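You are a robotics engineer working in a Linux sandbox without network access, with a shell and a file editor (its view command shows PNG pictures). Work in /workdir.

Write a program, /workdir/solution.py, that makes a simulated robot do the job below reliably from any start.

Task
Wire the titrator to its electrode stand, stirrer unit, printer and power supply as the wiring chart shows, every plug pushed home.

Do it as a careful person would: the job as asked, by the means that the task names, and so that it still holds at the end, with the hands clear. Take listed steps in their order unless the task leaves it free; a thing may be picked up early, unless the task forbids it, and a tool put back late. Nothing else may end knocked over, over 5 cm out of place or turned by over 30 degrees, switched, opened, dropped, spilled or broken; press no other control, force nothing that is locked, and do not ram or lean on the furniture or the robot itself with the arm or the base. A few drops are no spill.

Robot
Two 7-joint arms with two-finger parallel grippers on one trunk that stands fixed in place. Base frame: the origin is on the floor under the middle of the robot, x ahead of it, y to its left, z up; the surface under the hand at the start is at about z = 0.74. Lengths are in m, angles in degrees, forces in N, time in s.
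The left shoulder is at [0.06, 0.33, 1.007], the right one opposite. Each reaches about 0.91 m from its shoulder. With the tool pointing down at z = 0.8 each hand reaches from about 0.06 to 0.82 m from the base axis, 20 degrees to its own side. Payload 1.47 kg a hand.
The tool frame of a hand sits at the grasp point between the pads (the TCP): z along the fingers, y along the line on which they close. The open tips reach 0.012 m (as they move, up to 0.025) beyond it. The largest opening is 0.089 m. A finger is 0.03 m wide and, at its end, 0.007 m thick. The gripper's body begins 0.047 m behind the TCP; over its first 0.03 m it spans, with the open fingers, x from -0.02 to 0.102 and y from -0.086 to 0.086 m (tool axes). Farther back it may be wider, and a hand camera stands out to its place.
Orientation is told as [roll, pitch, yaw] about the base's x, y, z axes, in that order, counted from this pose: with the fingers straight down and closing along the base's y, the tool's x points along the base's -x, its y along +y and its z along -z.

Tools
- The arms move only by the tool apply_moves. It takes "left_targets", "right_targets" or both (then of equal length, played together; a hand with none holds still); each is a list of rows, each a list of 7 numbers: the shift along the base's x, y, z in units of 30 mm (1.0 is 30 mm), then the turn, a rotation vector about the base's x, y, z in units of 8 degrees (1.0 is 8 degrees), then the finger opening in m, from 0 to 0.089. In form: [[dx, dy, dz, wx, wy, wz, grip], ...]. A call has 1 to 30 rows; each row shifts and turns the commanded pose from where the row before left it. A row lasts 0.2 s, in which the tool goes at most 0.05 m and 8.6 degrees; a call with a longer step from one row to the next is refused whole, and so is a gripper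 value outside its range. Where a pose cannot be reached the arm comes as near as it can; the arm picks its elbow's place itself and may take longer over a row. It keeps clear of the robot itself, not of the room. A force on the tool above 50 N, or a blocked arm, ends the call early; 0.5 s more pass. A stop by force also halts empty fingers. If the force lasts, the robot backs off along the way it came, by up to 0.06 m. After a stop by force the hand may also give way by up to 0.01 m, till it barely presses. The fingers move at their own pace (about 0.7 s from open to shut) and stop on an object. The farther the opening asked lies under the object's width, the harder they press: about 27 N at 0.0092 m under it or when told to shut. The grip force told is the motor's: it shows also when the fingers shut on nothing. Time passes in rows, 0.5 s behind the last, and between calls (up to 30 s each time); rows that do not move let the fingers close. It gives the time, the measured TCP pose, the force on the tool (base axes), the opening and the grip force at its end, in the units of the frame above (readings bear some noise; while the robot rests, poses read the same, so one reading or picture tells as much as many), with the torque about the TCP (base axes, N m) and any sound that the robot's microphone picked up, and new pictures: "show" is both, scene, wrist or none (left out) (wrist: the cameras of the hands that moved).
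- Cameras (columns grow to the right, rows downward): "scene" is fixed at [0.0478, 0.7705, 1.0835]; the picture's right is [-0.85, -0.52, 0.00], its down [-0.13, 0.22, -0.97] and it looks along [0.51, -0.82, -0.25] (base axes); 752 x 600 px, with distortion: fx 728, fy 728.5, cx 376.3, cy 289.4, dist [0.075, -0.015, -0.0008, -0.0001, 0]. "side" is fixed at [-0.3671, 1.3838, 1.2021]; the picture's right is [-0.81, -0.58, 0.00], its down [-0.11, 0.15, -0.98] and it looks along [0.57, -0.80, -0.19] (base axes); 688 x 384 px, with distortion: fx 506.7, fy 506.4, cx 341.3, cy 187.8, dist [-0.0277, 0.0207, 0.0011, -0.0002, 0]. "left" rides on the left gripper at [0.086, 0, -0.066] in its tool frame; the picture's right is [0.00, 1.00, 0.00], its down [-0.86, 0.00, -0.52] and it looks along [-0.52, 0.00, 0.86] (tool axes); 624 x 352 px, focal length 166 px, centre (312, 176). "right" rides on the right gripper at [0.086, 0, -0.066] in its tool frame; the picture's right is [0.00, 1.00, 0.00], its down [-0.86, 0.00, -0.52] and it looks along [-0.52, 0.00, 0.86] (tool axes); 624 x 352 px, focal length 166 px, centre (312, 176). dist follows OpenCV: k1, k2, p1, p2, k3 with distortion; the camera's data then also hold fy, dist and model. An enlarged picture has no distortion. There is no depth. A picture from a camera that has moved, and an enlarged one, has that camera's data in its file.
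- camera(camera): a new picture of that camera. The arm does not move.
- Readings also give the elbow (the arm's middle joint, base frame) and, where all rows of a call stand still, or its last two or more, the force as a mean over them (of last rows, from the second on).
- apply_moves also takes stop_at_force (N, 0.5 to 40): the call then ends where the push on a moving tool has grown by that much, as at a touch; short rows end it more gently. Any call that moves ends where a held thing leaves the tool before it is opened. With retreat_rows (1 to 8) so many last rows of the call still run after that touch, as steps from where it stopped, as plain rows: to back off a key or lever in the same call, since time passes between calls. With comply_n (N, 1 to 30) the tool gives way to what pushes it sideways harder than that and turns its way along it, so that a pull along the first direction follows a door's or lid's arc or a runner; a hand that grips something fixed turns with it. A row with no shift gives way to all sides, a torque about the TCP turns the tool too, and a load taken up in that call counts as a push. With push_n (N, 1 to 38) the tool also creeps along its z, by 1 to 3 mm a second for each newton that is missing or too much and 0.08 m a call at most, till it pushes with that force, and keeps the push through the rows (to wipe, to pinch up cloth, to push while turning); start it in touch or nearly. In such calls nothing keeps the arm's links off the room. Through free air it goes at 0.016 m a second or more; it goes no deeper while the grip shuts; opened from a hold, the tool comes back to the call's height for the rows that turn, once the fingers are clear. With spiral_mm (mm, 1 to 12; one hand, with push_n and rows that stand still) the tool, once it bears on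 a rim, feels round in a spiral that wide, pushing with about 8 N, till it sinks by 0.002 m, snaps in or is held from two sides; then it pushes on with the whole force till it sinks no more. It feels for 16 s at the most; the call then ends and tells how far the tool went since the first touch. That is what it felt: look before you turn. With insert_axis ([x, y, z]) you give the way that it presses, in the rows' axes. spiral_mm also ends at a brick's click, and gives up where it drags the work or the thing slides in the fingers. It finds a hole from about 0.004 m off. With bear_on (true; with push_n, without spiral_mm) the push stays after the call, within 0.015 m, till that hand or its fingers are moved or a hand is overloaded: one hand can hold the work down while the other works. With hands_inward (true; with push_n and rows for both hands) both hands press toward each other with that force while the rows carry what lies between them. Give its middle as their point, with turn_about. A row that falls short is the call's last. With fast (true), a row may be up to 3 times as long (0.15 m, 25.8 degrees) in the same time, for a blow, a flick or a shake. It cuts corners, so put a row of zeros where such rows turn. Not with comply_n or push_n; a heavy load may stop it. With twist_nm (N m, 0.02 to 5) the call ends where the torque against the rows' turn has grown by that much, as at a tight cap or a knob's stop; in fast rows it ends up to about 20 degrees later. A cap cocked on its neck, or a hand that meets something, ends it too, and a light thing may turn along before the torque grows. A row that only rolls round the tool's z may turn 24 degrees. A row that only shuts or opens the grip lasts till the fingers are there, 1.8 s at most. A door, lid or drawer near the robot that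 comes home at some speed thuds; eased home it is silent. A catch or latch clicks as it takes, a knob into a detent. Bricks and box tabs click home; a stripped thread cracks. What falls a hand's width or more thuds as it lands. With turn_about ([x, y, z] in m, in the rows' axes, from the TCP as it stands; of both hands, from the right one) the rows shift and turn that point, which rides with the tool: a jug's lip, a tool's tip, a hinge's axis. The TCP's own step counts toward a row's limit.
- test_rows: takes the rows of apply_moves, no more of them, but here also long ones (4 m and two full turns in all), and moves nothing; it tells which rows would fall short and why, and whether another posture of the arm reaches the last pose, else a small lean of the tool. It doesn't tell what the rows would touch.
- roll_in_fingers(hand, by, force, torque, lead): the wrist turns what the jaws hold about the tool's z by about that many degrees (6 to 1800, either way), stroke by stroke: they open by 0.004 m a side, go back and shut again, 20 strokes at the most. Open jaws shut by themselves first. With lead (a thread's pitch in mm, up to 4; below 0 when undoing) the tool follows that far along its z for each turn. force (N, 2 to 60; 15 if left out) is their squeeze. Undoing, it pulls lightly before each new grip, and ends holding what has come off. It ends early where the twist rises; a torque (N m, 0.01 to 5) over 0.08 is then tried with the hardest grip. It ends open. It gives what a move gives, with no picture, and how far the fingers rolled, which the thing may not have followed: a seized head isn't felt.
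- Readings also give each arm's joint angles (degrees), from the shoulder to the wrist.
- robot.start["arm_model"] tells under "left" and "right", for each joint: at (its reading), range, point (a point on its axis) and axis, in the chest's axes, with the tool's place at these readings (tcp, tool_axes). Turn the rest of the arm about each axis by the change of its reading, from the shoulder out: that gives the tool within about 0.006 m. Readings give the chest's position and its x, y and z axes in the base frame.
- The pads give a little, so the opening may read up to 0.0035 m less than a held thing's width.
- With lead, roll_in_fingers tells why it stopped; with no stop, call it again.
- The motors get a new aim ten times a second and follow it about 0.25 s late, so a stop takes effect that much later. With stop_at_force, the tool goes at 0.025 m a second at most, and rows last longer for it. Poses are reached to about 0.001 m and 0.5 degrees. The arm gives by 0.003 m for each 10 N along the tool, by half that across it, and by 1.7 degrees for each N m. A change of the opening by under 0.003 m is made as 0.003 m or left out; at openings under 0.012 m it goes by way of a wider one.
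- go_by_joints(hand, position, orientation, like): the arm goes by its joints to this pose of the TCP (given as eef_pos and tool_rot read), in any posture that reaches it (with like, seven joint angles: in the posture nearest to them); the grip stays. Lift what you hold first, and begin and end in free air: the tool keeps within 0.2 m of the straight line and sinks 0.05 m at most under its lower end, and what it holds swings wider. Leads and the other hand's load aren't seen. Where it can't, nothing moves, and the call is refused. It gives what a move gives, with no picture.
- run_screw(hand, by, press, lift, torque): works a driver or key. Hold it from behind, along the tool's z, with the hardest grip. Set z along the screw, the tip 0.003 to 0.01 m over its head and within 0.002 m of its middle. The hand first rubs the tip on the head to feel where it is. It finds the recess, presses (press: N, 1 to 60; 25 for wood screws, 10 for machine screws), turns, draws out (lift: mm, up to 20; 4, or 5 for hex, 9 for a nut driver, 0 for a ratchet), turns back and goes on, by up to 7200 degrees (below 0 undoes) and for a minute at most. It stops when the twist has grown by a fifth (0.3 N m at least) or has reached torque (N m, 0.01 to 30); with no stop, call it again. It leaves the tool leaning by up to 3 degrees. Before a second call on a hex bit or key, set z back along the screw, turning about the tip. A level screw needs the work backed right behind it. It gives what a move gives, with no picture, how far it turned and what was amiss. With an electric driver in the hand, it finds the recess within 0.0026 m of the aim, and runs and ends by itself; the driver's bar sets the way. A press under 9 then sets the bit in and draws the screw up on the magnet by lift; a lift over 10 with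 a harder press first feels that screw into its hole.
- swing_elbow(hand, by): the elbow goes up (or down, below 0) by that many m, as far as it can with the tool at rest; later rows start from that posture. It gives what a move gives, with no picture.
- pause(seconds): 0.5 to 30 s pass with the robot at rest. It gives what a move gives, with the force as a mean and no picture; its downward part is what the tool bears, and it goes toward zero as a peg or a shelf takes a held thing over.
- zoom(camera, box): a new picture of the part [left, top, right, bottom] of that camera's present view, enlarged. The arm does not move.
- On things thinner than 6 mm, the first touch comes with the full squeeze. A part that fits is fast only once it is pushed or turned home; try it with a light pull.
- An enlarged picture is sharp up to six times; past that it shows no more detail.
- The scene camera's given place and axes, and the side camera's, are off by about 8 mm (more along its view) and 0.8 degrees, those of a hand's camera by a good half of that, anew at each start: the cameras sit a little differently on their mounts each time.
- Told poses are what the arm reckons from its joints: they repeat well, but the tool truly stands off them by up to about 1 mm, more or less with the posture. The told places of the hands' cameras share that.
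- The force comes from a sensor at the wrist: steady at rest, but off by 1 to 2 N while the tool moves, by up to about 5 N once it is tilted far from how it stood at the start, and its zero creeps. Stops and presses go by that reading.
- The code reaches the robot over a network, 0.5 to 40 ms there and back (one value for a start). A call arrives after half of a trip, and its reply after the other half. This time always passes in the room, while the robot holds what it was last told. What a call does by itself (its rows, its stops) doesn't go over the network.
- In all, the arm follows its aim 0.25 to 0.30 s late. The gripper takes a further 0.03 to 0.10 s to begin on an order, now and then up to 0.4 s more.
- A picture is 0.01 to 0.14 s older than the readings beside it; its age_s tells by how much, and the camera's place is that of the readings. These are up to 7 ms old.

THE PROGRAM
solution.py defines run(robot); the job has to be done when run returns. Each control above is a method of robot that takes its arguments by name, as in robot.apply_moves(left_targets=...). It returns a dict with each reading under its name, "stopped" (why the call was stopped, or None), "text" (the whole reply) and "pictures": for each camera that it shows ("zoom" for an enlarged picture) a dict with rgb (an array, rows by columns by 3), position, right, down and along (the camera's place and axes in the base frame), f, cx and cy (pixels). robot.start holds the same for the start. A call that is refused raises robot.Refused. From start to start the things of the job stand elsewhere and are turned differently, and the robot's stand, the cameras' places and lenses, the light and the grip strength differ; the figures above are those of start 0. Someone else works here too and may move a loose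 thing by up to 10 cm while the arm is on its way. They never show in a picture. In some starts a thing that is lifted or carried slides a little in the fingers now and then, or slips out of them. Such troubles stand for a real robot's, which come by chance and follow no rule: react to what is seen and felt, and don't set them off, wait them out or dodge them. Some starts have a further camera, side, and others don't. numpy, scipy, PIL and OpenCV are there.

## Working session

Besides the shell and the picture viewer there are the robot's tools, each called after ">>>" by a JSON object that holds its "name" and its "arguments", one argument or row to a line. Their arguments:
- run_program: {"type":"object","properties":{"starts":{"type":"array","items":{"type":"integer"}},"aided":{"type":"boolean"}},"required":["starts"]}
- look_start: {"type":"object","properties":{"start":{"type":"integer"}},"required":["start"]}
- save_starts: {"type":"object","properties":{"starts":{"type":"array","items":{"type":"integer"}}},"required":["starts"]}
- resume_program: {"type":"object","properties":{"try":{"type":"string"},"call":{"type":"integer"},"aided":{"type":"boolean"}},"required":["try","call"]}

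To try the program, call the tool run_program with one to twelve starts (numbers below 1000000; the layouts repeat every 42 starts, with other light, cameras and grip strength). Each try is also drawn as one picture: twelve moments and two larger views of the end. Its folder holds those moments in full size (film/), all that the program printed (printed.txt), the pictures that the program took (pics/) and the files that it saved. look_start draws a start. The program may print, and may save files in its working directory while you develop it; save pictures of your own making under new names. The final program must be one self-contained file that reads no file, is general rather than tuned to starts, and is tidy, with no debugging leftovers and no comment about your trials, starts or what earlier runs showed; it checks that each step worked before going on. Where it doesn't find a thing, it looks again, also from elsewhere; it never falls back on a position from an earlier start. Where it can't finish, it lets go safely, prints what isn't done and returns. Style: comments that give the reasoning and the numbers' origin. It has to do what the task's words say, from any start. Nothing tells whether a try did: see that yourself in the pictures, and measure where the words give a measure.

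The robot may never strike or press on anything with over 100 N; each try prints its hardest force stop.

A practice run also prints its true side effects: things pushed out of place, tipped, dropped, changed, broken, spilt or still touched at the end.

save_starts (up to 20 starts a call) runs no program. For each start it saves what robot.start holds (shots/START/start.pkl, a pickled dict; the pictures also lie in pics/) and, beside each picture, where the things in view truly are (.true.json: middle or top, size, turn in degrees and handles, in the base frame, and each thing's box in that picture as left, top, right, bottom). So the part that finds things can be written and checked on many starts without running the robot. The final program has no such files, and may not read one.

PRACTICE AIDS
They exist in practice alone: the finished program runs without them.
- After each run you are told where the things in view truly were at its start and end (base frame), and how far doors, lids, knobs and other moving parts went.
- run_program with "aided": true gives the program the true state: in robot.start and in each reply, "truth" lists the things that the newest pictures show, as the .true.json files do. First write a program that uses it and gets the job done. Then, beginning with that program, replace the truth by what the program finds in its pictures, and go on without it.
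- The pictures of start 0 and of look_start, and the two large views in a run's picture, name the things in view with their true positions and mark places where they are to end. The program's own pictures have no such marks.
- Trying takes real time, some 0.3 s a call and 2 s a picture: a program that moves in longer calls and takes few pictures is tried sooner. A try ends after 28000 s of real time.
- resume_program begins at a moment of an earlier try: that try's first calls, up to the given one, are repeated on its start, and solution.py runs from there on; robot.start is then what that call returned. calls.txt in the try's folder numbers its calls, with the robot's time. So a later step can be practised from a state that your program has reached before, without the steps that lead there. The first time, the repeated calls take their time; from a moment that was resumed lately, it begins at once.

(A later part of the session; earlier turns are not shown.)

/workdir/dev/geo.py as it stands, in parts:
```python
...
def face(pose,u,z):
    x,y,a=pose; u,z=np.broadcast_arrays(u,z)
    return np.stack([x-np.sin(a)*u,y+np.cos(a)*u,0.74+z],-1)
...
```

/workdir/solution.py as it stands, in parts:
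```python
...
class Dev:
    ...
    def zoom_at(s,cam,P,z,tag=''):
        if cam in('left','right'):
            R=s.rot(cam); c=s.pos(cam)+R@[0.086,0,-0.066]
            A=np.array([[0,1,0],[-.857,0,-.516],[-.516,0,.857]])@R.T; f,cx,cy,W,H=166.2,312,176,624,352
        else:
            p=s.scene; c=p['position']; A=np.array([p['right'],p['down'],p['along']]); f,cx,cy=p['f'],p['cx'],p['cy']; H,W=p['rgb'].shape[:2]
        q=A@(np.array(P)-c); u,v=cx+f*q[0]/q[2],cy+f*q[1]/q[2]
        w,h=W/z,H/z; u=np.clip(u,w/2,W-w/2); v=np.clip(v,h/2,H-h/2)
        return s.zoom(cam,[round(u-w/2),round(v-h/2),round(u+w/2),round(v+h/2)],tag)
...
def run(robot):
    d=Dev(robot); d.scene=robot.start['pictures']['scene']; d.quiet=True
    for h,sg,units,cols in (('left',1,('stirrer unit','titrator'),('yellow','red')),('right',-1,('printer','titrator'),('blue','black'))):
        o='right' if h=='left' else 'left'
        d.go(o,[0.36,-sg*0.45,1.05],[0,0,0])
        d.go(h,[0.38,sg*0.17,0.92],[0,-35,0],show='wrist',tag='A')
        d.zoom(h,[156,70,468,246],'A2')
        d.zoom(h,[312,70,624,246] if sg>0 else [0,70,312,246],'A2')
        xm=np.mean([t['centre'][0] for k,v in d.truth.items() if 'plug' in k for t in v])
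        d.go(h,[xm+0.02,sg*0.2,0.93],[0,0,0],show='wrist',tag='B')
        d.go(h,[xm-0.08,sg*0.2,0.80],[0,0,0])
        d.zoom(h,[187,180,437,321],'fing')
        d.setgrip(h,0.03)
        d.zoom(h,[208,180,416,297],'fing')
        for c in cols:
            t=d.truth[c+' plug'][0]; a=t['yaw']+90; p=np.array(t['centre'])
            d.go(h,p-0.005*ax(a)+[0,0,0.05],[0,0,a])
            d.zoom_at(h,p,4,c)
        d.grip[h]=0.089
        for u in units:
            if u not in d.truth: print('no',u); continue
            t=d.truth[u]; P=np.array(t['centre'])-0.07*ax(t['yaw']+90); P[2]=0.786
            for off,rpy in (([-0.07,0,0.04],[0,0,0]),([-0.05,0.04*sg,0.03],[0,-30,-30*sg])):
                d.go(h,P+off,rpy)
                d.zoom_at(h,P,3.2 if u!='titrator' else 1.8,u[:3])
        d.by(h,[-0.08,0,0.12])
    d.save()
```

```bash
cd /workdir
cat > dev/p1_vision.py <<'EOF'
"""Wire the titrator to its electrode stand, stirrer unit, printer and power supply."""
from collections import namedtuple

import cv2
import numpy as np
from scipy.ndimage import gaussian_filter1d
from scipy.spatial.transform import Rotation

MM = 0.001
UP = np.array([0.0, 0.0, 1.0])
BENCH = 0.74

# ---------------------------------------------------------------- the equipment
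# Sizes are in mm, measured in enlarged pictures of the things themselves.

# The wiring chart: each lead's unit, and its port on the titrator.
CHART = {
    "red": ("electrode stand", "PH"),
    "yellow": ("stirrer unit", "STIRRER"),
    "blue": ("printer", "PRINTER"),
    "black": ("power supply", "POWER"),
}

# A port has the colour of the plugs that fit it, and its name printed above it
# (letters so wide and high). A unit's name is printed below its ports.
Port = namedtuple("Port", "name fits letters")
Unit = namedtuple("Unit", "width height letters ports")
UNITS = {
    "electrode stand": Unit(90, 70, (67, 5), [Port("SIGNAL", "red", (28, 5.4))]),
    "stirrer unit": Unit(110, 78, (85, 8.3), [Port("CONTROL", "yellow", (30, 4.4))]),
    "titrator": Unit(240, 100, (82, 10.5), [
        Port("PH", "red", (13.5, 6.7)), Port("TEMP", "red", (28.5, 6.7)),
        Port("STIRRER", "yellow", (31, 4.4)), Port("PC", "blue", (14, 6.7)),
        Port("PRINTER", "blue", (31.5, 4.6)), Port("POWER", "black", (31, 5.5))]),
    "printer": Unit(110, 95, (71, 11), [Port("DATA", "blue", (26, 6.9))]),
    "power supply": Unit(90, 78, (68, 6.1), [Port("OUTPUT", "black", (29, 4.8))]),
}
UNIT_DEPTH = 140
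PORT_HEIGHT = 46
PORT_PITCH = 36.7

# A plug's metal tip: its length, then its half width and half height or its
# radius; the same for its hole, which is some 0.5 mm wider all round.
Tip = namedtuple("Tip", "length section hole")
TIPS = {
    "red": Tip(14, (1.75,), (2.1,)),
    "yellow": Tip(13, (5.85, 4.0), (6.37, 4.42)),
    "blue": Tip(9, (6.0, 2.25), (6.5, 2.76)),
    "black": Tip(10, (2.75,), (3.16,)),
}
BODY = np.array([14.0, 8.0, 6.5])  # half length, width and height of any plug's body
BODY_ROUNDING = 1.5
SLEEVE = (12.0, 3.9, 2.8)  # behind the body: length, radius at the body and at the cord


# ---------------------------------------------------------------- geometry

class Pose:
    """A frame: its origin p and its axes, the columns of R."""

    def __init__(self, p=(0, 0, 0), R=np.eye(3)):
        self.p, self.R = np.array(p, float), np.array(R, float)

    def __call__(self, points):
        return np.asarray(points, float) @ self.R.T + self.p

    def __matmul__(self, other):
        return Pose(self(other.p), self.R @ other.R)

    def inverse(self):
        return Pose(-self.R.T @ self.p, self.R.T)

    def moved(self, shift=(0, 0, 0), turn=(0, 0, 0)):
        """Shifted (m) and turned (rotation vector, degrees) in its own axes."""
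        return self @ Pose(shift, rotation(turn))

    def raised(self, by):
        return Pose(self.p + by * UP, self.R)

    @property
    def heading(self):
        return np.degrees(np.arctan2(self.R[1, 0], self.R[0, 0]))


def rotation(vector):
    return cv2.Rodrigues(np.radians(np.array(vector, float)))[0]


def level(position, heading):
    return Pose(position, rotation([0, 0, heading]))


def length(vectors):
    return np.linalg.norm(vectors, axis=-1)


# The tool's axes when it points straight down. A "hand" pose is the tool's pose
# with these taken out: x ahead, y to the left, z up, as for plugs and faces.
TOOL_DOWN = Pose(R=np.diag([-1.0, 1.0, -1.0]))
# The camera on the hand (axes: right, down, along), from the robot's description.
CAMERA = TOOL_DOWN @ Pose([0.0864, 0, -0.066], [[0, -0.856, -0.517], [1, 0, 0], [0, -0.517, 0.856]])
PICTURE = np.array([624, 352])
FOCAL = 166.2


# ---------------------------------------------------------------- pictures

class View:
    """A hand camera's picture. `mount` is the camera's true pose on the hand."""

    def __init__(self, picture, mount, opening):
        axes = np.array([picture[k] for k in ("right", "down", "along")], float).T
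        told = Pose(picture["position"], Rotation.from_matrix(axes).as_matrix())
        self.hand = told @ CAMERA.inverse()
        self.camera = self.hand @ mount
        self.opening = opening
        self.f = picture["f"]
        self.centre = np.array([picture["cx"], picture["cy"]]) - 0.5  # pixel middles
        self.rgb = np.asarray(picture["rgb"], np.float32)
        self.grey = cv2.cvtColor(self.rgb, cv2.COLOR_RGB2GRAY)

    def project(self, points):
        q = (points - self.camera.p) @ self.camera.R
        return self.centre + self.f * q[..., :2] / np.maximum(q[..., 2:], MM)

    def on_plane(self, pixels, height):
        """Where the pixels' rays meet the level plane at that height."""
        q = (np.asarray(pixels, float) - self.centre) / self.f
        rays = np.concatenate([q, np.ones_like(q[..., :1])], -1) @ self.camera.R.T
        return self.camera.p + rays * (height - self.camera.p[2]) / np.minimum(rays[..., 2:], -1e-3)

    def pixels_per_mm(self, point):
        return self.f * MM / max((point - self.camera.p) @ self.camera.R[:, 2], 0.02)

    def covered_by(self, *clouds):
        """The mask of the convex things that have these corner points."""
        mask = np.zeros(self.grey.shape, np.uint8)
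        for cloud in clouds:
            if np.all((cloud - self.camera.p) @ self.camera.R[:, 2] > 0.005):
                cv2.fillConvexPoly(mask, cv2.convexHull(self.project(cloud).round().astype(np.int32)), 1)
        return mask

    def own_hand(self):
        """The mask of the fingers, their links and the gripper's body."""
        w = self.opening / MM / 2
        tip = -13.5 if w > 30 else -26
        boxes = [box_corners((-40, 20), (-90, 90), (47, 60))]
        for side in (-1, 1):
            boxes.append(box_corners((-16, 17), side * np.array([w - 2, w + 8]), (tip, tip + 45)))
            boxes.append(box_corners((-10, 17), side * np.array([w, w + 14.5]), (tip + 7, tip + 45)))
            boxes.append(np.vstack([box_corners((-19, 19), side * np.array([w + 1, w + 22]), (tip + 36, tip + 50)),
                                    box_corners((-19, 19), side * np.array([10, 70]), (55, 60))]))
        return self.covered_by(*map(self.hand, boxes))


def box_corners(xs, ys, zs):
    return np.array([[x, y, z] for x in xs for y in ys for z in zs]) * MM


def sample(image, pixels, outside=None):
    pixels = np.asarray(pixels, np.float32)
    border = cv2.BORDER_REPLICATE if outside is None else cv2.BORDER_CONSTANT
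    return cv2.remap(image, pixels[..., 0], pixels[..., 1], cv2.INTER_LINEAR,
                     borderMode=border, borderValue=outside or 0)


def normals_of(tangents):
    """Unit normals, outward for an outline that runs counter-clockwise in pixel numbers."""
    return np.stack([tangents[:, 1], -tangents[:, 0]], 1) / np.maximum(length(tangents), 1e-9)[:, None]


def find_edges(image, pixels, normals, reach, kind):
    """Looks `reach` pixels along each normal for the strongest edge of a kind.

    The kinds are "rise" (brighter along the normal), "step" (either way) and
    "line" (thin and dark). Gives the edges' offsets and their contrasts.
    """
    steps = np.arange(-np.ceil(reach) - 4, np.ceil(reach) + 4.1, 0.5)
    across = pixels[:, None] + steps[:, None] * normals[:, None]
    tangents = normals[:, None, ::-1] * [1, -1]
    profile = np.mean([sample(image, across + k * tangents) for k in range(-2, 3)], 0)
    # The factors turn a Gaussian derivative (sigma of 1 pixel) into about the contrast.
    if kind == "line":
        # A step curves the profile as well, but leaves its two sides unequal.
        uneven = np.abs(np.roll(profile, 5, 1) - np.roll(profile, -5, 1))
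        response = 12 * gaussian_filter1d(profile, 2, order=2) - 0.6 * uneven
    else:
        response = 6 * gaussian_filter1d(profile, 2, order=1)
        response = np.abs(response) if kind == "step" else response
    best = response[:, 8:-8].argmax(1) + 8
    before, peak, after = (response[np.arange(len(best)), best + k] for k in (-1, 0, 1))
    offsets = steps[best] + 0.25 * (before - after) / np.minimum(before - 2 * peak + after, -1e-6)
    inside = np.all((pixels > 4) & (pixels < np.array(image.shape[::-1]) - 5), 1)
    return offsets, np.where(inside & (peak >= before) & (peak >= after), peak, 0)


# Model points with their places and normals in the picture, how far off the
# picture's edge lies along the normal, and whether there is one.
Edges = namedtuple("Edges", "points pixels normals offsets found")


def match_edges(image, points, pixels, normals, reach, kind, least):
    if len(points) == 0:
        return Edges(points, pixels, normals, np.zeros(0), np.zeros(0, bool))
    offsets, contrast = find_edges(image, pixels, normals, reach, kind)
    return Edges(points, pixels, normals, np.where(contrast > least, offsets, 0), contrast > least)


def joined(parts):
    return Edges(*(np.concatenate(column) for column in zip(*parts)))


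def fit_edges(project, match, spread, reaches, start=None):
    """Fits a model's parameters to a picture's edges, looking ever less far for them.

    project(x, points) gives pixels, match(x, reach) gives Edges; `spread` is how
    far each parameter is expected to be off zero. Gives the parameters and the
    share of the model's points that have an edge within a pixel of them.
    """
    spread = np.array(spread, float)
    x = np.zeros(len(spread)) if start is None else np.array(start, float)
    for reach in reaches:
        edges = match(x, reach)
        if edges.found.sum() < 6:
            return x, 0.0
        points, pixels, normals, offsets = (column[edges.found] for column in edges[:4])
        target = pixels + normals * offsets[:, None]

        def misfit(y):
            return ((project(y, points) - target) * normals).sum(1)

        here = misfit(x)
        slopes = np.stack([(misfit(x + 0.01 * step) - here) / 0.01 for step in np.diag(spread)], 1)
        for scale in np.geomspace(max(reach / 2, 0.6), 0.6, 6):
            # Neighbouring points share their errors, so each counts as good to 1 pixel.
            error = misfit(x)
            weighted = slopes.T / (1 + (error / scale) ** 2)
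            x = x - spread * np.linalg.solve(weighted @ slopes + np.eye(len(x)), weighted @ error + x / spread)
    return x, np.sum(np.abs(misfit(x)) < 1) / len(edges.found)


def along_lines(lines):
    """Points (m) on lines given as (from, to, number of points) in mm, and their directions."""
    points = np.vstack([np.linspace(a, b, n) for a, b, n in lines]) * MM
    directions = np.vstack([np.tile(np.subtract(b, a) / length(np.subtract(b, a)), (n, 1)) for a, b, n in lines])
    return points, directions


def projected(view, pose, points, directions):
    pixels = view.project(pose(points))
    return pixels, normals_of(view.project(pose(points + 0.1 * MM * directions)) - pixels)


# ---------------------------------------------------------------- the camera's mount

def finger_outline(opening):
    """The straight pieces of the fingers' outline as the camera sees it, in the hand's frame.

    They hold for the widest opening and for one of 30 mm. The figures were
    fitted to pictures whose cameras were calibrated on the units' faces.
    """
    wide = opening > 0.06
    w, z = (opening / MM / 2 - 1.1, -11.7) if wide else (opening / MM / 2, -23.9)
    lines = [((-13.8, w + 6.2, z + 13), (-13.8, w + 6.2, z + 6), 6),  # back of the finger
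             ((-13.2, w + 5.3, z + 1.8), (-13.2, w + 2.8, z + 1.8), 4),  # its end
             ((-9, w - 0.44, z + 1.3), (9, w - 0.44, z + 1.3), 10),  # lower edge of the pad
             ((15.6, w - 0.44, z + 7), (15.6, w - 0.44, z + 25), 12)]  # its far edge
    if not wide:
        lines += [((-8, w + 10.8, z + 8.9), (-8, w + 8, z + 8.9), 4),  # the rib outside
                  ((-6.2, w + 12.87, z + 22), (-6.2, w + 12.87, z + 13), 6)]
    points, directions = along_lines(lines)
    return np.vstack([points, points * [1, -1, 1]]), np.vstack([-directions, directions * [1, -1, 1]])


def calibrate(views):
    """The camera's true pose on the hand, from pictures of the fingers, and how well it fits."""
    outlines = [finger_outline(view.opening) for view in views]
    # The camera may sit 10 mm and more off its told place: try all shifts first.
    shifts = np.stack(np.meshgrid(*[np.arange(-24, 25, 1.5) * MM] * 3), -1).reshape(-1, 3)
    score = 0
    for view, (points, directions) in zip(views, outlines):
        normals = projected(view, view.hand, points, directions)[1] * 1.2 * view.pixels_per_mm(view.hand.p)
        pixels = view.project(view.hand(points) - (shifts @ view.camera.R.T)[:, None])
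        image = cv2.GaussianBlur(np.log(view.grey + 10), (0, 0), 1.5)
        for part in (1,):
            score = score + np.concatenate([
                np.clip(sample(image, p + normals) - sample(image, p - normals), -0.6, 0.6).mean(1)
                for p in np.array_split(pixels, 2)])

    def seen_from(x, view):
        return view.camera @ CAMERA.moved(x[:3], x[3:]).inverse()

    def project(x, tagged):
        return np.vstack([view.project(seen_from(x, view)(tagged[tagged[:, 3] == i, :3]))
                          for i, view in enumerate(views)])

    def match(x, reach):
        return joined([
            match_edges(view.grey, np.c_[points, np.full(len(points), i)],
                        *projected(view, seen_from(x, view), points, directions), reach, "rise", 12)
            for i, (view, (points, directions)) in enumerate(zip(views, outlines))])

    x, quality = fit_edges(project, match, [6 * MM] * 3 + [0.5] * 3, (8, 5, 3, 2),
                           start=[*shifts[score.argmax()], 0, 0, 0])
    return CAMERA.moved(x[:3], x[3:]), quality


# ---------------------------------------------------------------- the units' faces
# A face's pose lies in the middle of its row of ports, with x into the unit.

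def port_offsets(name):
    """How far left of the face's middle each port lies (mm)."""
    count = len(UNITS[name].ports)
    return ((count - 1) / 2 - np.arange(count)) * PORT_PITCH


def port_pose(name, face, index):
    return face.moved([0, port_offsets(name)[index] * MM, 0])


def label_frame(name):
    """The thin frame printed round the ports: half width, lower and upper side (mm)."""
    return (0.45 * UNITS[name].width - 2.8, *((-12.83, 19.9) if name == "titrator" else (-13.87, 17.98)))


FACE_CELL = 1.25  # mm in a pixel of a face's drawing
FACE_ROWS = np.arange(24, -35, -FACE_CELL)  # its rows' heights above the ports


def face_drawing(name):
    """The ink on a face: its lettering and holes, as seen from the front."""
    unit, fine = UNITS[name], 8
    scale = fine / FACE_CELL
    ink = np.zeros((len(FACE_ROWS) * fine, int((unit.width - 14) / FACE_CELL) * fine), np.float32)

    def patch(left, up, width, height):
        column = round(ink.shape[1] / 2 - (left + width / 2) * scale)
        row = round((FACE_ROWS[0] - up - height / 2) * scale + fine / 2)
        return ink[row:row + round(height * scale), column:column + round(width * scale)]

    def write(text, left, up, size):
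        sheet = np.zeros((80, 50 * len(text)), np.uint8)
        cv2.putText(sheet, text, (10, 65), cv2.FONT_HERSHEY_SIMPLEX, 2, 1, 8)
        x, y, w, h = cv2.boundingRect(sheet)
        place = patch(left, up, *size)
        place[:] = 0.8 * cv2.resize(sheet[y:y + h, x:x + w].astype(np.float32), place.shape[::-1],
                                    interpolation=cv2.INTER_AREA)

    write(name.upper(), 0, -23.3, unit.letters)
    for port, left in zip(unit.ports, port_offsets(name)):
        write(port.name, left, label_frame(name)[2] - 5.2, port.letters)
        hole = TIPS[port.fits].hole
        place = patch(left, 0, 2 * hole[0], 2 * hole[-1])
        rows, columns = np.ogrid[-1:1:place.shape[0] * 1j, -1:1:place.shape[1] * 1j]
        place[:] = 1 if len(hole) == 2 else rows ** 2 + columns ** 2 <= 1
    ink = cv2.resize(ink, None, fx=1 / fine, fy=1 / fine, interpolation=cv2.INTER_AREA)
    return cv2.GaussianBlur(ink, (0, 0), 1.0)


DRAWINGS = {name: face_drawing(name) for name in UNITS}


def search_faces(view, names, around, depth, width, turn):
    """Slides the faces' drawings over upright planes near the pose `around`.

    The planes lie up to `depth` before and behind it and are turned by up to
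    `turn` degrees; a face may lie `width` to either side. Gives for each name
    the best correlation and its pose.
    """
    blur = max(0.6 * FACE_CELL * view.pixels_per_mm(around.p), 0.3)
    size = 2 * int(8 * view.pixels_per_mm(around.p)) + 3  # wider than any hole is high
    paper = cv2.morphologyEx(cv2.GaussianBlur(view.grey, (0, 0), 1), cv2.MORPH_CLOSE, np.ones((size, size)))
    ink = (1 - view.grey / np.maximum(paper, 20)) * (1 - view.own_hand())
    ink = cv2.GaussianBlur(ink.astype(np.float32), (0, 0), blur)
    half = width / MM + max(UNITS[name].width for name in names) / 2
    lefts = np.arange(half, -half, -FACE_CELL)
    intrinsic = np.array([[view.f, 0, view.centre[0]], [0, view.f, view.centre[1]], [0, 0, 1]])
    cells = np.array([[0, 0, 0], [-FACE_CELL, 0, half], [0, -FACE_CELL, FACE_ROWS[0]]]) * MM
    best = {name: (0.0, around) for name in names}
    for heading in np.arange(-turn, turn + 0.1, 3):
        span = depth + width * np.sin(np.radians(abs(heading)))
        for ahead in np.arange(-span, span + MM, 3 * MM):
            plane = around.moved(turn=[0, 0, heading]).moved([ahead, 0, 0])
            seen = view.camera.inverse() @ plane
            if (plane.p - view.camera.p) @ plane.R[:, 0] < 0.06:
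                continue
            homography = intrinsic @ (seen.R @ cells + np.outer(seen.p, [0, 0, 1]))
            strip = cv2.warpPerspective(ink, homography, (len(lefts), len(FACE_ROWS)),
                                        flags=cv2.INTER_LINEAR | cv2.WARP_INVERSE_MAP)
            # A faint stripe keeps plain surfaces from correlating by their grain.
            strip[:, ::2] += 0.05
            for name in names:
                scores = cv2.matchTemplate(strip, DRAWINGS[name], cv2.TM_CCOEFF_NORMED)[0]
                k = scores.argmax()
                if scores[k] > best[name][0]:
                    left = half - (k + (DRAWINGS[name].shape[1] - 1) / 2) * FACE_CELL
                    best[name] = (float(scores[k]), plane.moved([0, left * MM, 0]))
    return best


def rectangle(middle, half, low, high, spacing):
    """The four sides of a rectangle on a face, short of the corners, as lines."""
    corners = np.array([[0, middle - half, low], [0, middle + half, low],
                        [0, middle + half, high], [0, middle - half, high]])
    return [(a + 0.12 * (b - a), b + 0.12 * (a - b), int(length(b - a) / spacing) + 2)
            for a, b in zip(corners, np.roll(corners, -1, 0))]


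def hole_outlines(name):
    lines = []
    for port, left in zip(UNITS[name].ports, port_offsets(name)):
        hole = TIPS[port.fits].hole
        if len(hole) == 2:
            lines += rectangle(left, hole[0], -hole[1], hole[1], 3)
            continue
        for angle in np.arange(12) * np.pi / 6:
            rim = np.array([0, left + hole[0] * np.cos(angle), hole[0] * np.sin(angle)])
            lines.append((rim, rim + [0, -np.sin(angle), np.cos(angle)], 1))
    return along_lines(lines)


def fit_face(view, name, guess, off_mm, hidden=()):
    """Refines a face's pose on its printed frame and its holes; gives it and the fit's quality.

    The guess may be `off_mm` wrong; `hidden` lists the corner points of things in the way.
    """
    frame = along_lines(rectangle(0, *label_frame(name), 2.5))
    holes = hole_outlines(name)
    blocked = view.own_hand() | view.covered_by(*hidden)
    blocked = cv2.dilate(blocked, np.ones((5, 5))).astype(np.float32)
    blocked[[0, -1]] = blocked[:, [0, -1]] = 1
    image = np.log(view.grey + 10)
    upright = level([*guess.p[:2], BENCH + PORT_HEIGHT * MM], guess.heading)

    def project(x, points):
        return view.project(upright.moved(x[:3], x[3:])(points))

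    def match(x, reach):
        parts = []
        for (points, directions), kind, least in ((frame, "line", 0.025), (holes, "rise", 0.25)):
            pixels, normals = projected(view, upright.moved(x[:3], x[3:]), points, directions)
            free = sample(blocked, pixels[None])[0] < 0.1
            parts.append(match_edges(image, points[free], pixels[free], normals[free], reach, kind, least))
        return joined(parts)

    # The unit stands level on the bench: only the arm's own errors tilt or lift it.
    spread = [0.01, 0.01, 1.5 * MM, 0.25, 0.25, 5]
    reaches = np.geomspace(max(off_mm * view.pixels_per_mm(guess.p), 2), 2, 4)
    x, quality = fit_edges(project, match, spread, reaches, start=[0, 0, guess.p[2] - upright.p[2], 0, 0, 0])
    return upright.moved(x[:3], x[3:]), quality


# ---------------------------------------------------------------- the plugs
# A plug's pose lies in the middle of its body, with x toward the tip.

def ring(x, radius):
    angles = np.arange(24) * np.pi / 12
    return np.c_[np.full(24, x), radius * np.cos(angles), radius * np.sin(angles)] * MM


def plug_parts(colour):
    """Points whose convex hulls are a plug's body, sleeve and tip."""
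    ball = np.vstack([ring(np.sin(a), np.cos(a)) for a in np.radians(np.arange(-90, 91, 30))])
    inner = BODY - BODY_ROUNDING
    body = BODY_ROUNDING * ball + np.where(ball < 0, -inner, inner) * MM
    body = np.vstack([body * signs for signs in ([1, 1, 1], [-1, -1, -1])])
    sleeve = np.vstack([ring(-BODY[0], SLEEVE[1]), ring(-BODY[0] - SLEEVE[0], SLEEVE[2])])
    tip = TIPS[colour]
    end = BODY[0] + tip.length
    if len(tip.section) == 2:
        metal = box_corners((BODY[0], end), tip.section[0] * np.array([-1, 1]), tip.section[1] * np.array([-1, 1]))
    else:
        radius = tip.section[0]
        metal = np.vstack([ring(BODY[0], radius), ring(end - 0.7 * radius, radius), ring(end, 0.5 * radius)])
    return body, sleeve, metal


PARTS = {colour: plug_parts(colour) for colour in CHART}


def paint(view, colour):
    """An image that is dark on a lead of that colour and about even on all that is grey."""
    r, g, b = np.moveaxis(view.rgb, 2, 0)
    if colour == "black":
        return 60 * np.log(view.rgb.max(2) + 10)
    return {"red": (g + b) / 2 - r, "yellow": b - (r + g) / 2, "blue": (r + g) / 2 - b}[colour]


def colour_masks(view):
    """For each lead's colour, how surely each pixel has it (0 to 1)."""
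    rgb = cv2.GaussianBlur(view.rgb, (0, 0), 0.6)
    free = view.own_hand() == 0
    # Bench and housings are grey and fill most of any picture: they give the colour cast.
    grey = np.median(rgb[free][::7], 0) + 1
    r, g, b = np.moveaxis(rgb * grey.mean() / grey, 2, 0)
    bright = np.maximum(np.maximum(r, g), b)
    size = 2 * int(view.pixels_per_mm(view.on_plane(view.centre, BENCH)) * 22) + 1
    around = cv2.morphologyEx(cv2.GaussianBlur(view.grey, (0, 0), 2), cv2.MORPH_CLOSE, np.ones((size, size)))

    def ramp(value, low, high):
        return np.clip((value - low) / (high - low), 0, 1)

    masks = {"red": ramp((r - np.maximum(g, b)) / (bright + 10), 0.25, 0.4),
             "yellow": ramp((np.minimum(r, g) - b) / (bright + 10), 0.2, 0.35),
             "blue": ramp((b - np.maximum(r, g)) / (bright + 10), 0.12, 0.27)}
    masks["black"] = ramp(bright / (around + 1), 0.72, 0.52) * (1 - ramp(sum(masks.values()), 0, 0.5))
    return {colour: (mask * free).astype(np.float32) for colour, mask in masks.items()}


def outline_of(view, pose, cloud, spacing):
    """Evenly spaced points on a convex part's outline: in the plug's frame, as pixels, their normals."""
    pixels = view.project(pose(cloud))
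    order = cv2.convexHull(pixels.astype(np.float32), returnPoints=False)[:, 0]
    order = np.append(order, order[0])
    way = np.concatenate([[0], np.cumsum(length(np.diff(pixels[order], axis=0)))])
    at = np.linspace(0, way[-1], int(np.clip(way[-1] / spacing, 12, 200)), endpoint=False)

    def between(values, at):
        return np.stack([np.interp(at % way[-1], way, column) for column in values[order].T], 1)

    points = between(cloud, at)
    return points, view.project(pose(points)), normals_of(between(pixels, at + 1) - between(pixels, at - 1))


def fit_plug(view, colour, place, spread, off_mm, start=None, with_tip=False):
    """Fits the pose place(x) of a plug to its outline; gives x and the fit's quality."""
    image, metal_image = paint(view, colour), np.log(view.grey + 10)
    body, sleeve, metal = PARTS[colour]
    # A black plug has no outline against the black fingers.
    fingers = view.own_hand() * (colour == "black")

    def project(x, points):
        return view.project(place(x)(points))

    def match(x, reach):
        pose = place(x)
        from_behind = pose.inverse()(view.camera.p)[0] < BODY[0] * MM
        cord = np.vstack([ring(-BODY[0] - SLEEVE[0] + 0.5, SLEEVE[2] - 0.7), ring(-BODY[0] - SLEEVE[0] - 8, 4)])
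        plan = [(body, [sleeve] if from_behind else [sleeve, metal], image, "rise", 12),
                (sleeve, [body, cord], image, "rise", 12)]
        if with_tip:
            plan.append((metal, [body], metal_image, "step", 0.1))
        parts = []
        for cloud, others, source, kind, least in plan:
            points, pixels, normals = outline_of(view, pose, cloud, 4)
            blocked = cv2.dilate(view.covered_by(*map(pose, others)), np.ones((5, 5))) | fingers
            free = sample(blocked.astype(np.float32), pixels[None])[0] < 0.5
            parts.append(match_edges(source, points[free], pixels[free], normals[free],
                                     min(reach, 3) if cloud is metal else reach, kind, least))
        return joined(parts)

    scale = view.pixels_per_mm(place(np.zeros(len(spread))).p)
    return fit_edges(project, match, spread, np.geomspace(max(off_mm * scale, 2), 2, 5), start)


# A plug seen on the bench. `score` is how well its shape matched; `crossed` is the
# share of its body that another lead hides.
Lying = namedtuple("Lying", "colour pose score crossed")


def bench_map(view, image, corner, shape):
    """The image as seen from above, at the height of a lying plug's axis, a pixel a mm."""
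    xs, ys = np.meshgrid(np.arange(shape[0]), np.arange(shape[1]), indexing="ij")
    points = np.stack([corner[0] + xs * MM, corner[1] + ys * MM, np.full(shape, BENCH + BODY[2] * MM)], -1)
    return sample(image, view.project(points), outside=0)


def match_plug(view, colour, masks, near):
    """Tries all headings of a plug that lies within 10 mm of `near`; gives the best."""
    half, slack = 50, 10
    size = 2 * (half + slack) + 1
    own = bench_map(view, masks[colour], near[:2] - (half + slack) * MM, (size, size))
    other = bench_map(view, sum(m for c, m in masks.items() if c != colour and c != "black"),
                      near[:2] - (half + slack) * MM, (size, size))
    best = (-1, None)
    for heading in range(0, 360, 10):
        pose = level(near, heading)
        shapes = np.zeros((3, 2 * half + 1, 2 * half + 1), np.uint8)
        cord = np.vstack([ring(-BODY[0] - SLEEVE[0], 3), ring(-BODY[0] - SLEEVE[0] - 8, 6)])
        for shape, cloud in zip(shapes, (*PARTS[colour][:2], cord)):
            flat = (view.on_plane(view.project(pose(cloud)), near[2]) - near)[:, 1::-1] / MM + half
            cv2.fillConvexPoly(shape, cv2.convexHull((flat * 8).round().astype(np.int32)), 1, shift=3)
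        body, sleeve = shapes[0], shapes[1] & ~shapes[0]
        rim = cv2.dilate(body | sleeve, cv2.getStructuringElement(cv2.MORPH_ELLIPSE, (9, 9))) & ~shapes.max(0)
        kernel = 0.75 * body / body.sum() + 0.25 * sleeve / max(sleeve.sum(), 1) - rim / rim.sum()
        # Where another lead lies, the picture says nothing for or against.
        scores = cv2.matchTemplate(own + 0.5 * np.clip(other, 0, 1 - own), kernel.astype(np.float32), cv2.TM_CCORR)
        k = np.unravel_index(scores.argmax(), scores.shape)
        if scores[k] > best[0]:
            best = (float(scores[k]), level(near + np.array([k[0] - slack, k[1] - slack, 0]) * MM, heading))
    return best


def find_plugs(view, colour, masks, corner, shape, allowed):
    """The plugs of a colour that lie in a patch of the bench, as (score, pose), best first."""
    flat = bench_map(view, masks[colour], corner, shape)
    # A cord is 4 mm thick and a plug at least 13: only plugs have points 4.5 mm inside.
    depth = cv2.distanceTransform((flat > 0.5).astype(np.uint8), cv2.DIST_L2, 5)
    depth = cv2.GaussianBlur(np.where(depth > 25, 0, depth), (0, 0), 2)
    peaks = np.argwhere((depth == cv2.dilate(depth, np.ones((13, 13)))) & (depth > 3.5))
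    peaks = sorted(peaks, key=lambda k: abs(depth[tuple(k)] - 8))
    places = [np.array([*(corner + k * MM), BENCH + BODY[2] * MM]) for k in peaks]
    tried = [match_plug(view, colour, masks, p) for p in [p for p in places if allowed(p)][:12]]
    found = []
    for score, pose in sorted(tried, key=lambda t: -t[0]):
        if all(length(pose.p - other.p) > 0.015 for _, other in found):
            found.append((score, pose))
    return found
EOF
cat > dev/t1.py <<'EOF'
import sys,glob,pickle,time; sys.path.insert(0,'dev'); sys.path.insert(0,'.')
from p1_vision import *
np.set_printoptions(precision=2,suppress=True,linewidth=200)
FULL={'sti':'stirrer unit','pri':'printer','tit':'titrator'}
def load(r):
    L=pickle.load(open(r+'/log.pkl','rb')); tr=pickle.load(open(r+'/truth.pkl','rb')); M={}
    for h in('left','right'):
        M[h],q=calibrate([View(l['pic'],CAMERA,l['st'][h+'_grip_width']) for l in L if l['hand']==h and l['tag']=='fing'])
        d=CAMERA.inverse()@M[h]; M[h+'q']=(d.p*1000,Rotation.from_matrix(d.R).as_rotvec(degrees=True),round(q,2))
    for l in L: l['view']=View(l['pic'],M[l['hand']],l['st'][l['hand']+'_grip_width'])
    return L,tr,M
def tface(t): return level([*t['centre'][:2],BENCH+.046],t['yaw']+90).moved([-.07,0,0])
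if __name__=='__main__':
  for r in sorted(glob.glob('runs/007*')):
    L,tr,M=load(r); print(r,M['leftq'],M['rightq'])
    for l in L:
        v=l['view']
        if l['tag']=='A2':
            t0=time.time(); c=v.on_plane([312,176],0.786); c[0]=0.57
            res=search_faces(v,list(UNITS),level(c,0),0.16,0.25,21); out=[]
            for n,(s,p) in res.items():
                if n in tr:
                    e=tface(tr[n]).inverse()@p; out.append('%s %.2f %s'%(n[:3],s,'(%.0f %.0f %.0f)'%(e.p[0]*1e3,e.p[1]*1e3,e.heading) if length(e.p)<.02 else 'X'))
                else: out.append('%s %.2f ?'%(n[:3],s))
            print('  ',' | '.join(out),'%.1fs'%(time.time()-t0))
        if l['tag'] in FULL:
            n=FULL[l['tag']]; T=tface(tr[n]); p,q=fit_face(v,n,T.moved([.002,-.002,0],[0,0,2]),3.5); e=T.inverse()@p; print('     fit',n[:3],e.p*1000,round(e.heading,1),round(q,2),end='')
            if l is L[-1] or l is L[11]: print()
EOF
time python3 dev/t1.py
```

```text
runs/007_start0 (array([ 0.41, -1.81, -2.88]), array([ 0.39, -0.18,  0.64]), np.float64(0.94)) (array([ 0.66,  4.42, 10.87]), array([-0.39, -0.1 ,  0.09]), np.float64(0.93))
   ele 0.72 (-3 -1 0) | sti 0.85 (-0 1 1) | tit 0.87 (2 2 -2) | pri 0.71 (-2 7 -12) | pow 0.66 X 7.0s
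   ele 0.72 (-3 -1 0) | sti 0.83 (-2 0 1) | tit 0.35 X | pri 0.63 X | pow 0.67 X 6.8s
     fit sti [ 0.51  0.59 -1.82] -0.1 1.0     fit sti [ 1.06 -0.68 -0.13] -0.2 0.93     fit tit [-1.62 -0.91  0.22] 0.0 1.0     fit tit [ 0.19  0.97 -0.18] 0.4 0.98
   ele 0.69 X | sti 0.69 X | tit 0.89 (0 -3 1) | pri 0.83 (-1 1 3) | pow 0.81 (-0 2 -1) 7.0s
   ele 0.65 X | sti 0.69 X | tit 0.39 X | pri 0.81 (-3 0 -0) | pow 0.79 (-3 3 -1) 6.8s
     fit pri [ 0.47 -0.68 -1.28] 0.1 0.93     fit pri [-0.   -0.73  0.1 ] -0.4 0.95     fit tit [-0.89 -1.92 -0.46] 0.3 1.0     fit tit [-0.12 -1.73 -0.39] 0.3 1.0
runs/007_start10 (array([-1.86,  8.44, -0.26]), array([-0.03,  0.27,  0.19]), np.float64(0.91)) (array([-1.59, -0.06,  3.81]), array([-0.16, -0.11,  0.29]), np.float64(0.93))
   ele 0.66 (2 -1 -1) | sti 0.85 (1 -2 1) | tit 0.87 (2 1 0) | pri 0.65 X | pow 0.63 X 7.3s
   ele 0.69 (0 -3 -1) | sti 0.84 (1 -2 1) | tit 0.36 X | pri 0.63 X | pow 0.65 X 6.8s
     fit sti [-0.02 -0.2  -0.86] 0.2 0.94     fit sti [ 0.25 -0.07 -0.05] 0.3 0.96     fit tit [-3.29 -0.6   0.78] -0.3 0.89     fit tit [-2.05  0.34  0.35] -0.4 0.9
   ele 0.64 X | sti 0.64 X | tit 0.81 (5 -2 0) | pri 0.77 (4 1 -1) | pow 0.79 (2 2 0) 7.1s
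   ele 0.66 X | sti 0.48 X | tit 0.34 X | pri 0.48 X | pow 0.80 (3 1 0) 6.9s
     fit pri [ 0.6  -0.32 -0.84] -0.5 0.96     fit pri [ 0.2  -0.61  0.57] -1.1 0.98     fit tit [ 0.16 -0.21  0.31] -0.4 1.0     fit tit [ 0.28 -1.4   0.58] -0.4 1.0
runs/007_start14 (array([-2.71,  3.72,  2.  ]), array([-0.04,  0.01,  0.18]), np.float64(0.95)) (array([ 1.51,  2.62, 10.33]), array([-0.18, -0.56, -0.18]), np.float64(0.92))
   ele 0.74 (6 0 3) | sti 0.87 (5 -1 2) | tit 0.84 (8 -1 -3) | pri 0.66 X | pow 0.70 X 7.5s
   ele 0.74 (4 -0 3) | sti 0.85 (5 -1 2) | tit 0.34 X | pri 0.67 X | pow 0.70 X 7.2s
     fit sti [ 1.75 -0.46 -0.72] -0.0 1.0     fit sti [ 1.96 -1.08  0.78] -0.1 1.0     fit tit [ 0.29 -0.1   0.73] 0.1 0.99     fit tit [0.28 0.16 1.63] -0.0 1.0
   ele 0.65 X | sti 0.70 X | tit 0.86 (3 -1 0) | pri 0.83 (0 2 -3) | pow 0.79 (2 1 -1) 8.1s
   ele 0.64 X | sti 0.69 X | tit 0.33 X | pri 0.82 (2 1 -3) | pow 0.78 (1 1 -1) 7.0s
     fit pri [ 0.82  0.13 -1.05] 0.1 0.9     fit pri [0.23 0.04 0.12] -0.4 0.98     fit tit [-0.67  0.57 -0.69] 0.2 1.0     fit tit [-0.62 -0.37  0.32] 0.2 1.0
runs/007_start22 (array([0.67, 3.31, 5.62]), array([-0.34,  0.07, -0.53]), np.float64(0.95)) (array([1.54, 2.96, 5.88]), array([0.04, 0.22, 0.14]), np.float64(0.96))
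   ele 0.71 (2 -1 -0) | sti 0.81 (3 -0 -2) | tit 0.73 (3 2 -2) | pri 0.62 X | pow 0.68 X 7.3s
   ele 0.67 (5 0 -0) | sti 0.44 X | tit 0.33 X | pri 0.51 X | pow 0.65 X 7.3s
     fit sti [ 1.06 -0.4  -1.16] 0.3 1.0     fit sti [ 1.2  -1.09  0.71] 0.3 1.0     fit tit [-0.81 -0.53  0.54] 0.0 1.0     fit tit [-0.47  0.49  1.23] -0.1 1.0
   ele 0.65 X | sti 0.66 X | tit 0.86 (5 -1 1) | pri 0.81 (5 1 1) | pow 0.80 (6 -0 0) 7.5s
   ele 0.65 X | sti 0.65 X | tit 0.35 X | pri 0.82 (4 2 1) | pow 0.80 (6 0 0) 8.1s
     fit pri [ 0.71  0.23 -0.79] -0.4 0.94     fit pri [0.1  0.1  0.53] -0.7 0.98     fit tit [-0.64  0.76  0.03] 0.3 1.0     fit tit [-0.96 -1.04  0.06] 0.4 1.0
runs/007_start43 (array([-2.89,  0.06,  5.56]), array([-0.19, -0.19, -0.39]), np.float64(0.95)) (array([ 0.41,  0.77, -4.61]), array([-0.09, -0.34,  0.91]), np.float64(0.89))
   ele 0.70 (8 3 3) | sti 0.83 (8 1 4) | tit 0.81 (11 -1 -2) | pri 0.73 (12 -1 -4) | pow 0.64 X 8.1s
   ele 0.67 (8 3 0) | sti 0.84 (6 1 1) | tit 0.34 X | pri 0.63 X | pow 0.63 X 7.7s
     fit sti [ 0.94  2.91 -1.76] -0.1 1.0     fit sti [ 1.51  0.57 -0.36] 0.1 1.0     fit tit [ 0.4  -1.07  0.4 ] 0.4 1.0     fit tit [ 0.29  1.52 -0.31] 0.6 1.0
   ele 0.62 X | sti 0.68 X | tit 0.85 (6 -1 1) | pri 0.82 (6 -0 -1) | pow 0.77 (3 1 -1) 6.8s
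   ele 0.64 X | sti 0.54 X | tit 0.32 X | pri 0.53 X | pow 0.79 (4 2 -1) 6.5s
     fit pri [ 1.83 -0.98  0.14] 0.0 0.95     fit pri [ 0.98 -0.29  0.37] -0.0 1.0     fit tit [ 0.41 -0.05  0.44] 0.3 1.0     fit tit [ 0.81 -2.43  0.27] 0.4 1.0
runs/007_start9 (array([ 6.47,  0.05, -4.29]), array([-0.02, -0.17,  0.12]), np.float64(0.91)) (array([ 4.15, -0.58, 10.44]), array([ 0.26,  0.13, -0.33]), np.float64(0.88))
   ele 0.70 (0 -4 1) | sti 0.85 (1 -2 0) | tit 0.86 (1 -1 -1) | pri 0.84 (-2 4 0) | pow 0.70 X 8.1s
   ele 0.72 (1 -3 -2) | sti 0.84 (1 -2 0) | tit 0.33 X | pri 0.62 X | pow 0.69 X 6.8s
     fit sti [ 0.23 -1.3  -0.83] 0.1 1.0     fit sti [ 1.35 -3.17  1.2 ] -0.2 1.0     fit tit [-2.37 -1.8   0.59] -0.2 1.0     fit tit [-0.91 -2.29  1.54] -0.2 0.98
   ele 0.63 X | sti 0.70 X | tit 0.49 (4 -6 -4) | pri 0.82 (3 -0 3) | pow 0.76 (1 1 0) 6.6s
   ele 0.63 X | sti 0.54 X | tit 0.37 X | pri 0.53 X | pow 0.77 (1 1 0) 6.5s
     fit pri [ 0.18  0.27 -1.23] 0.1 0.95     fit pri [-0.35  0.56  0.12] -0.7 0.95     fit tit [-1.97  0.47 -0.26] -0.0 0.95     fit tit [-1.28 -0.4   0.14] 0.0 0.92
real	3m0.403s
user	2m58.711s
sys	0m2.172s
```

```bash
cd /workdir && ls && ls dev runs
```

```text
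dev
mont.py
pics
runs
shots
show.py
solution.py
start0
tab.py
v
dev:
ba.py
ba2.py
ba3.py
cal0.pkl
cal1.pkl
cal3.pkl
e1.py
e2.py
e3.py
f1.py
f2.py
face_ele.png
face_pow.png
face_pri.png
face_sti.png
face_tit.png
geo.py
lib.py
p1_vision.py
t1.py

runs:
004_start0
005_start0
006_start0
007_start0
007_start10
007_start14
007_start22
007_start43
007_start9
```

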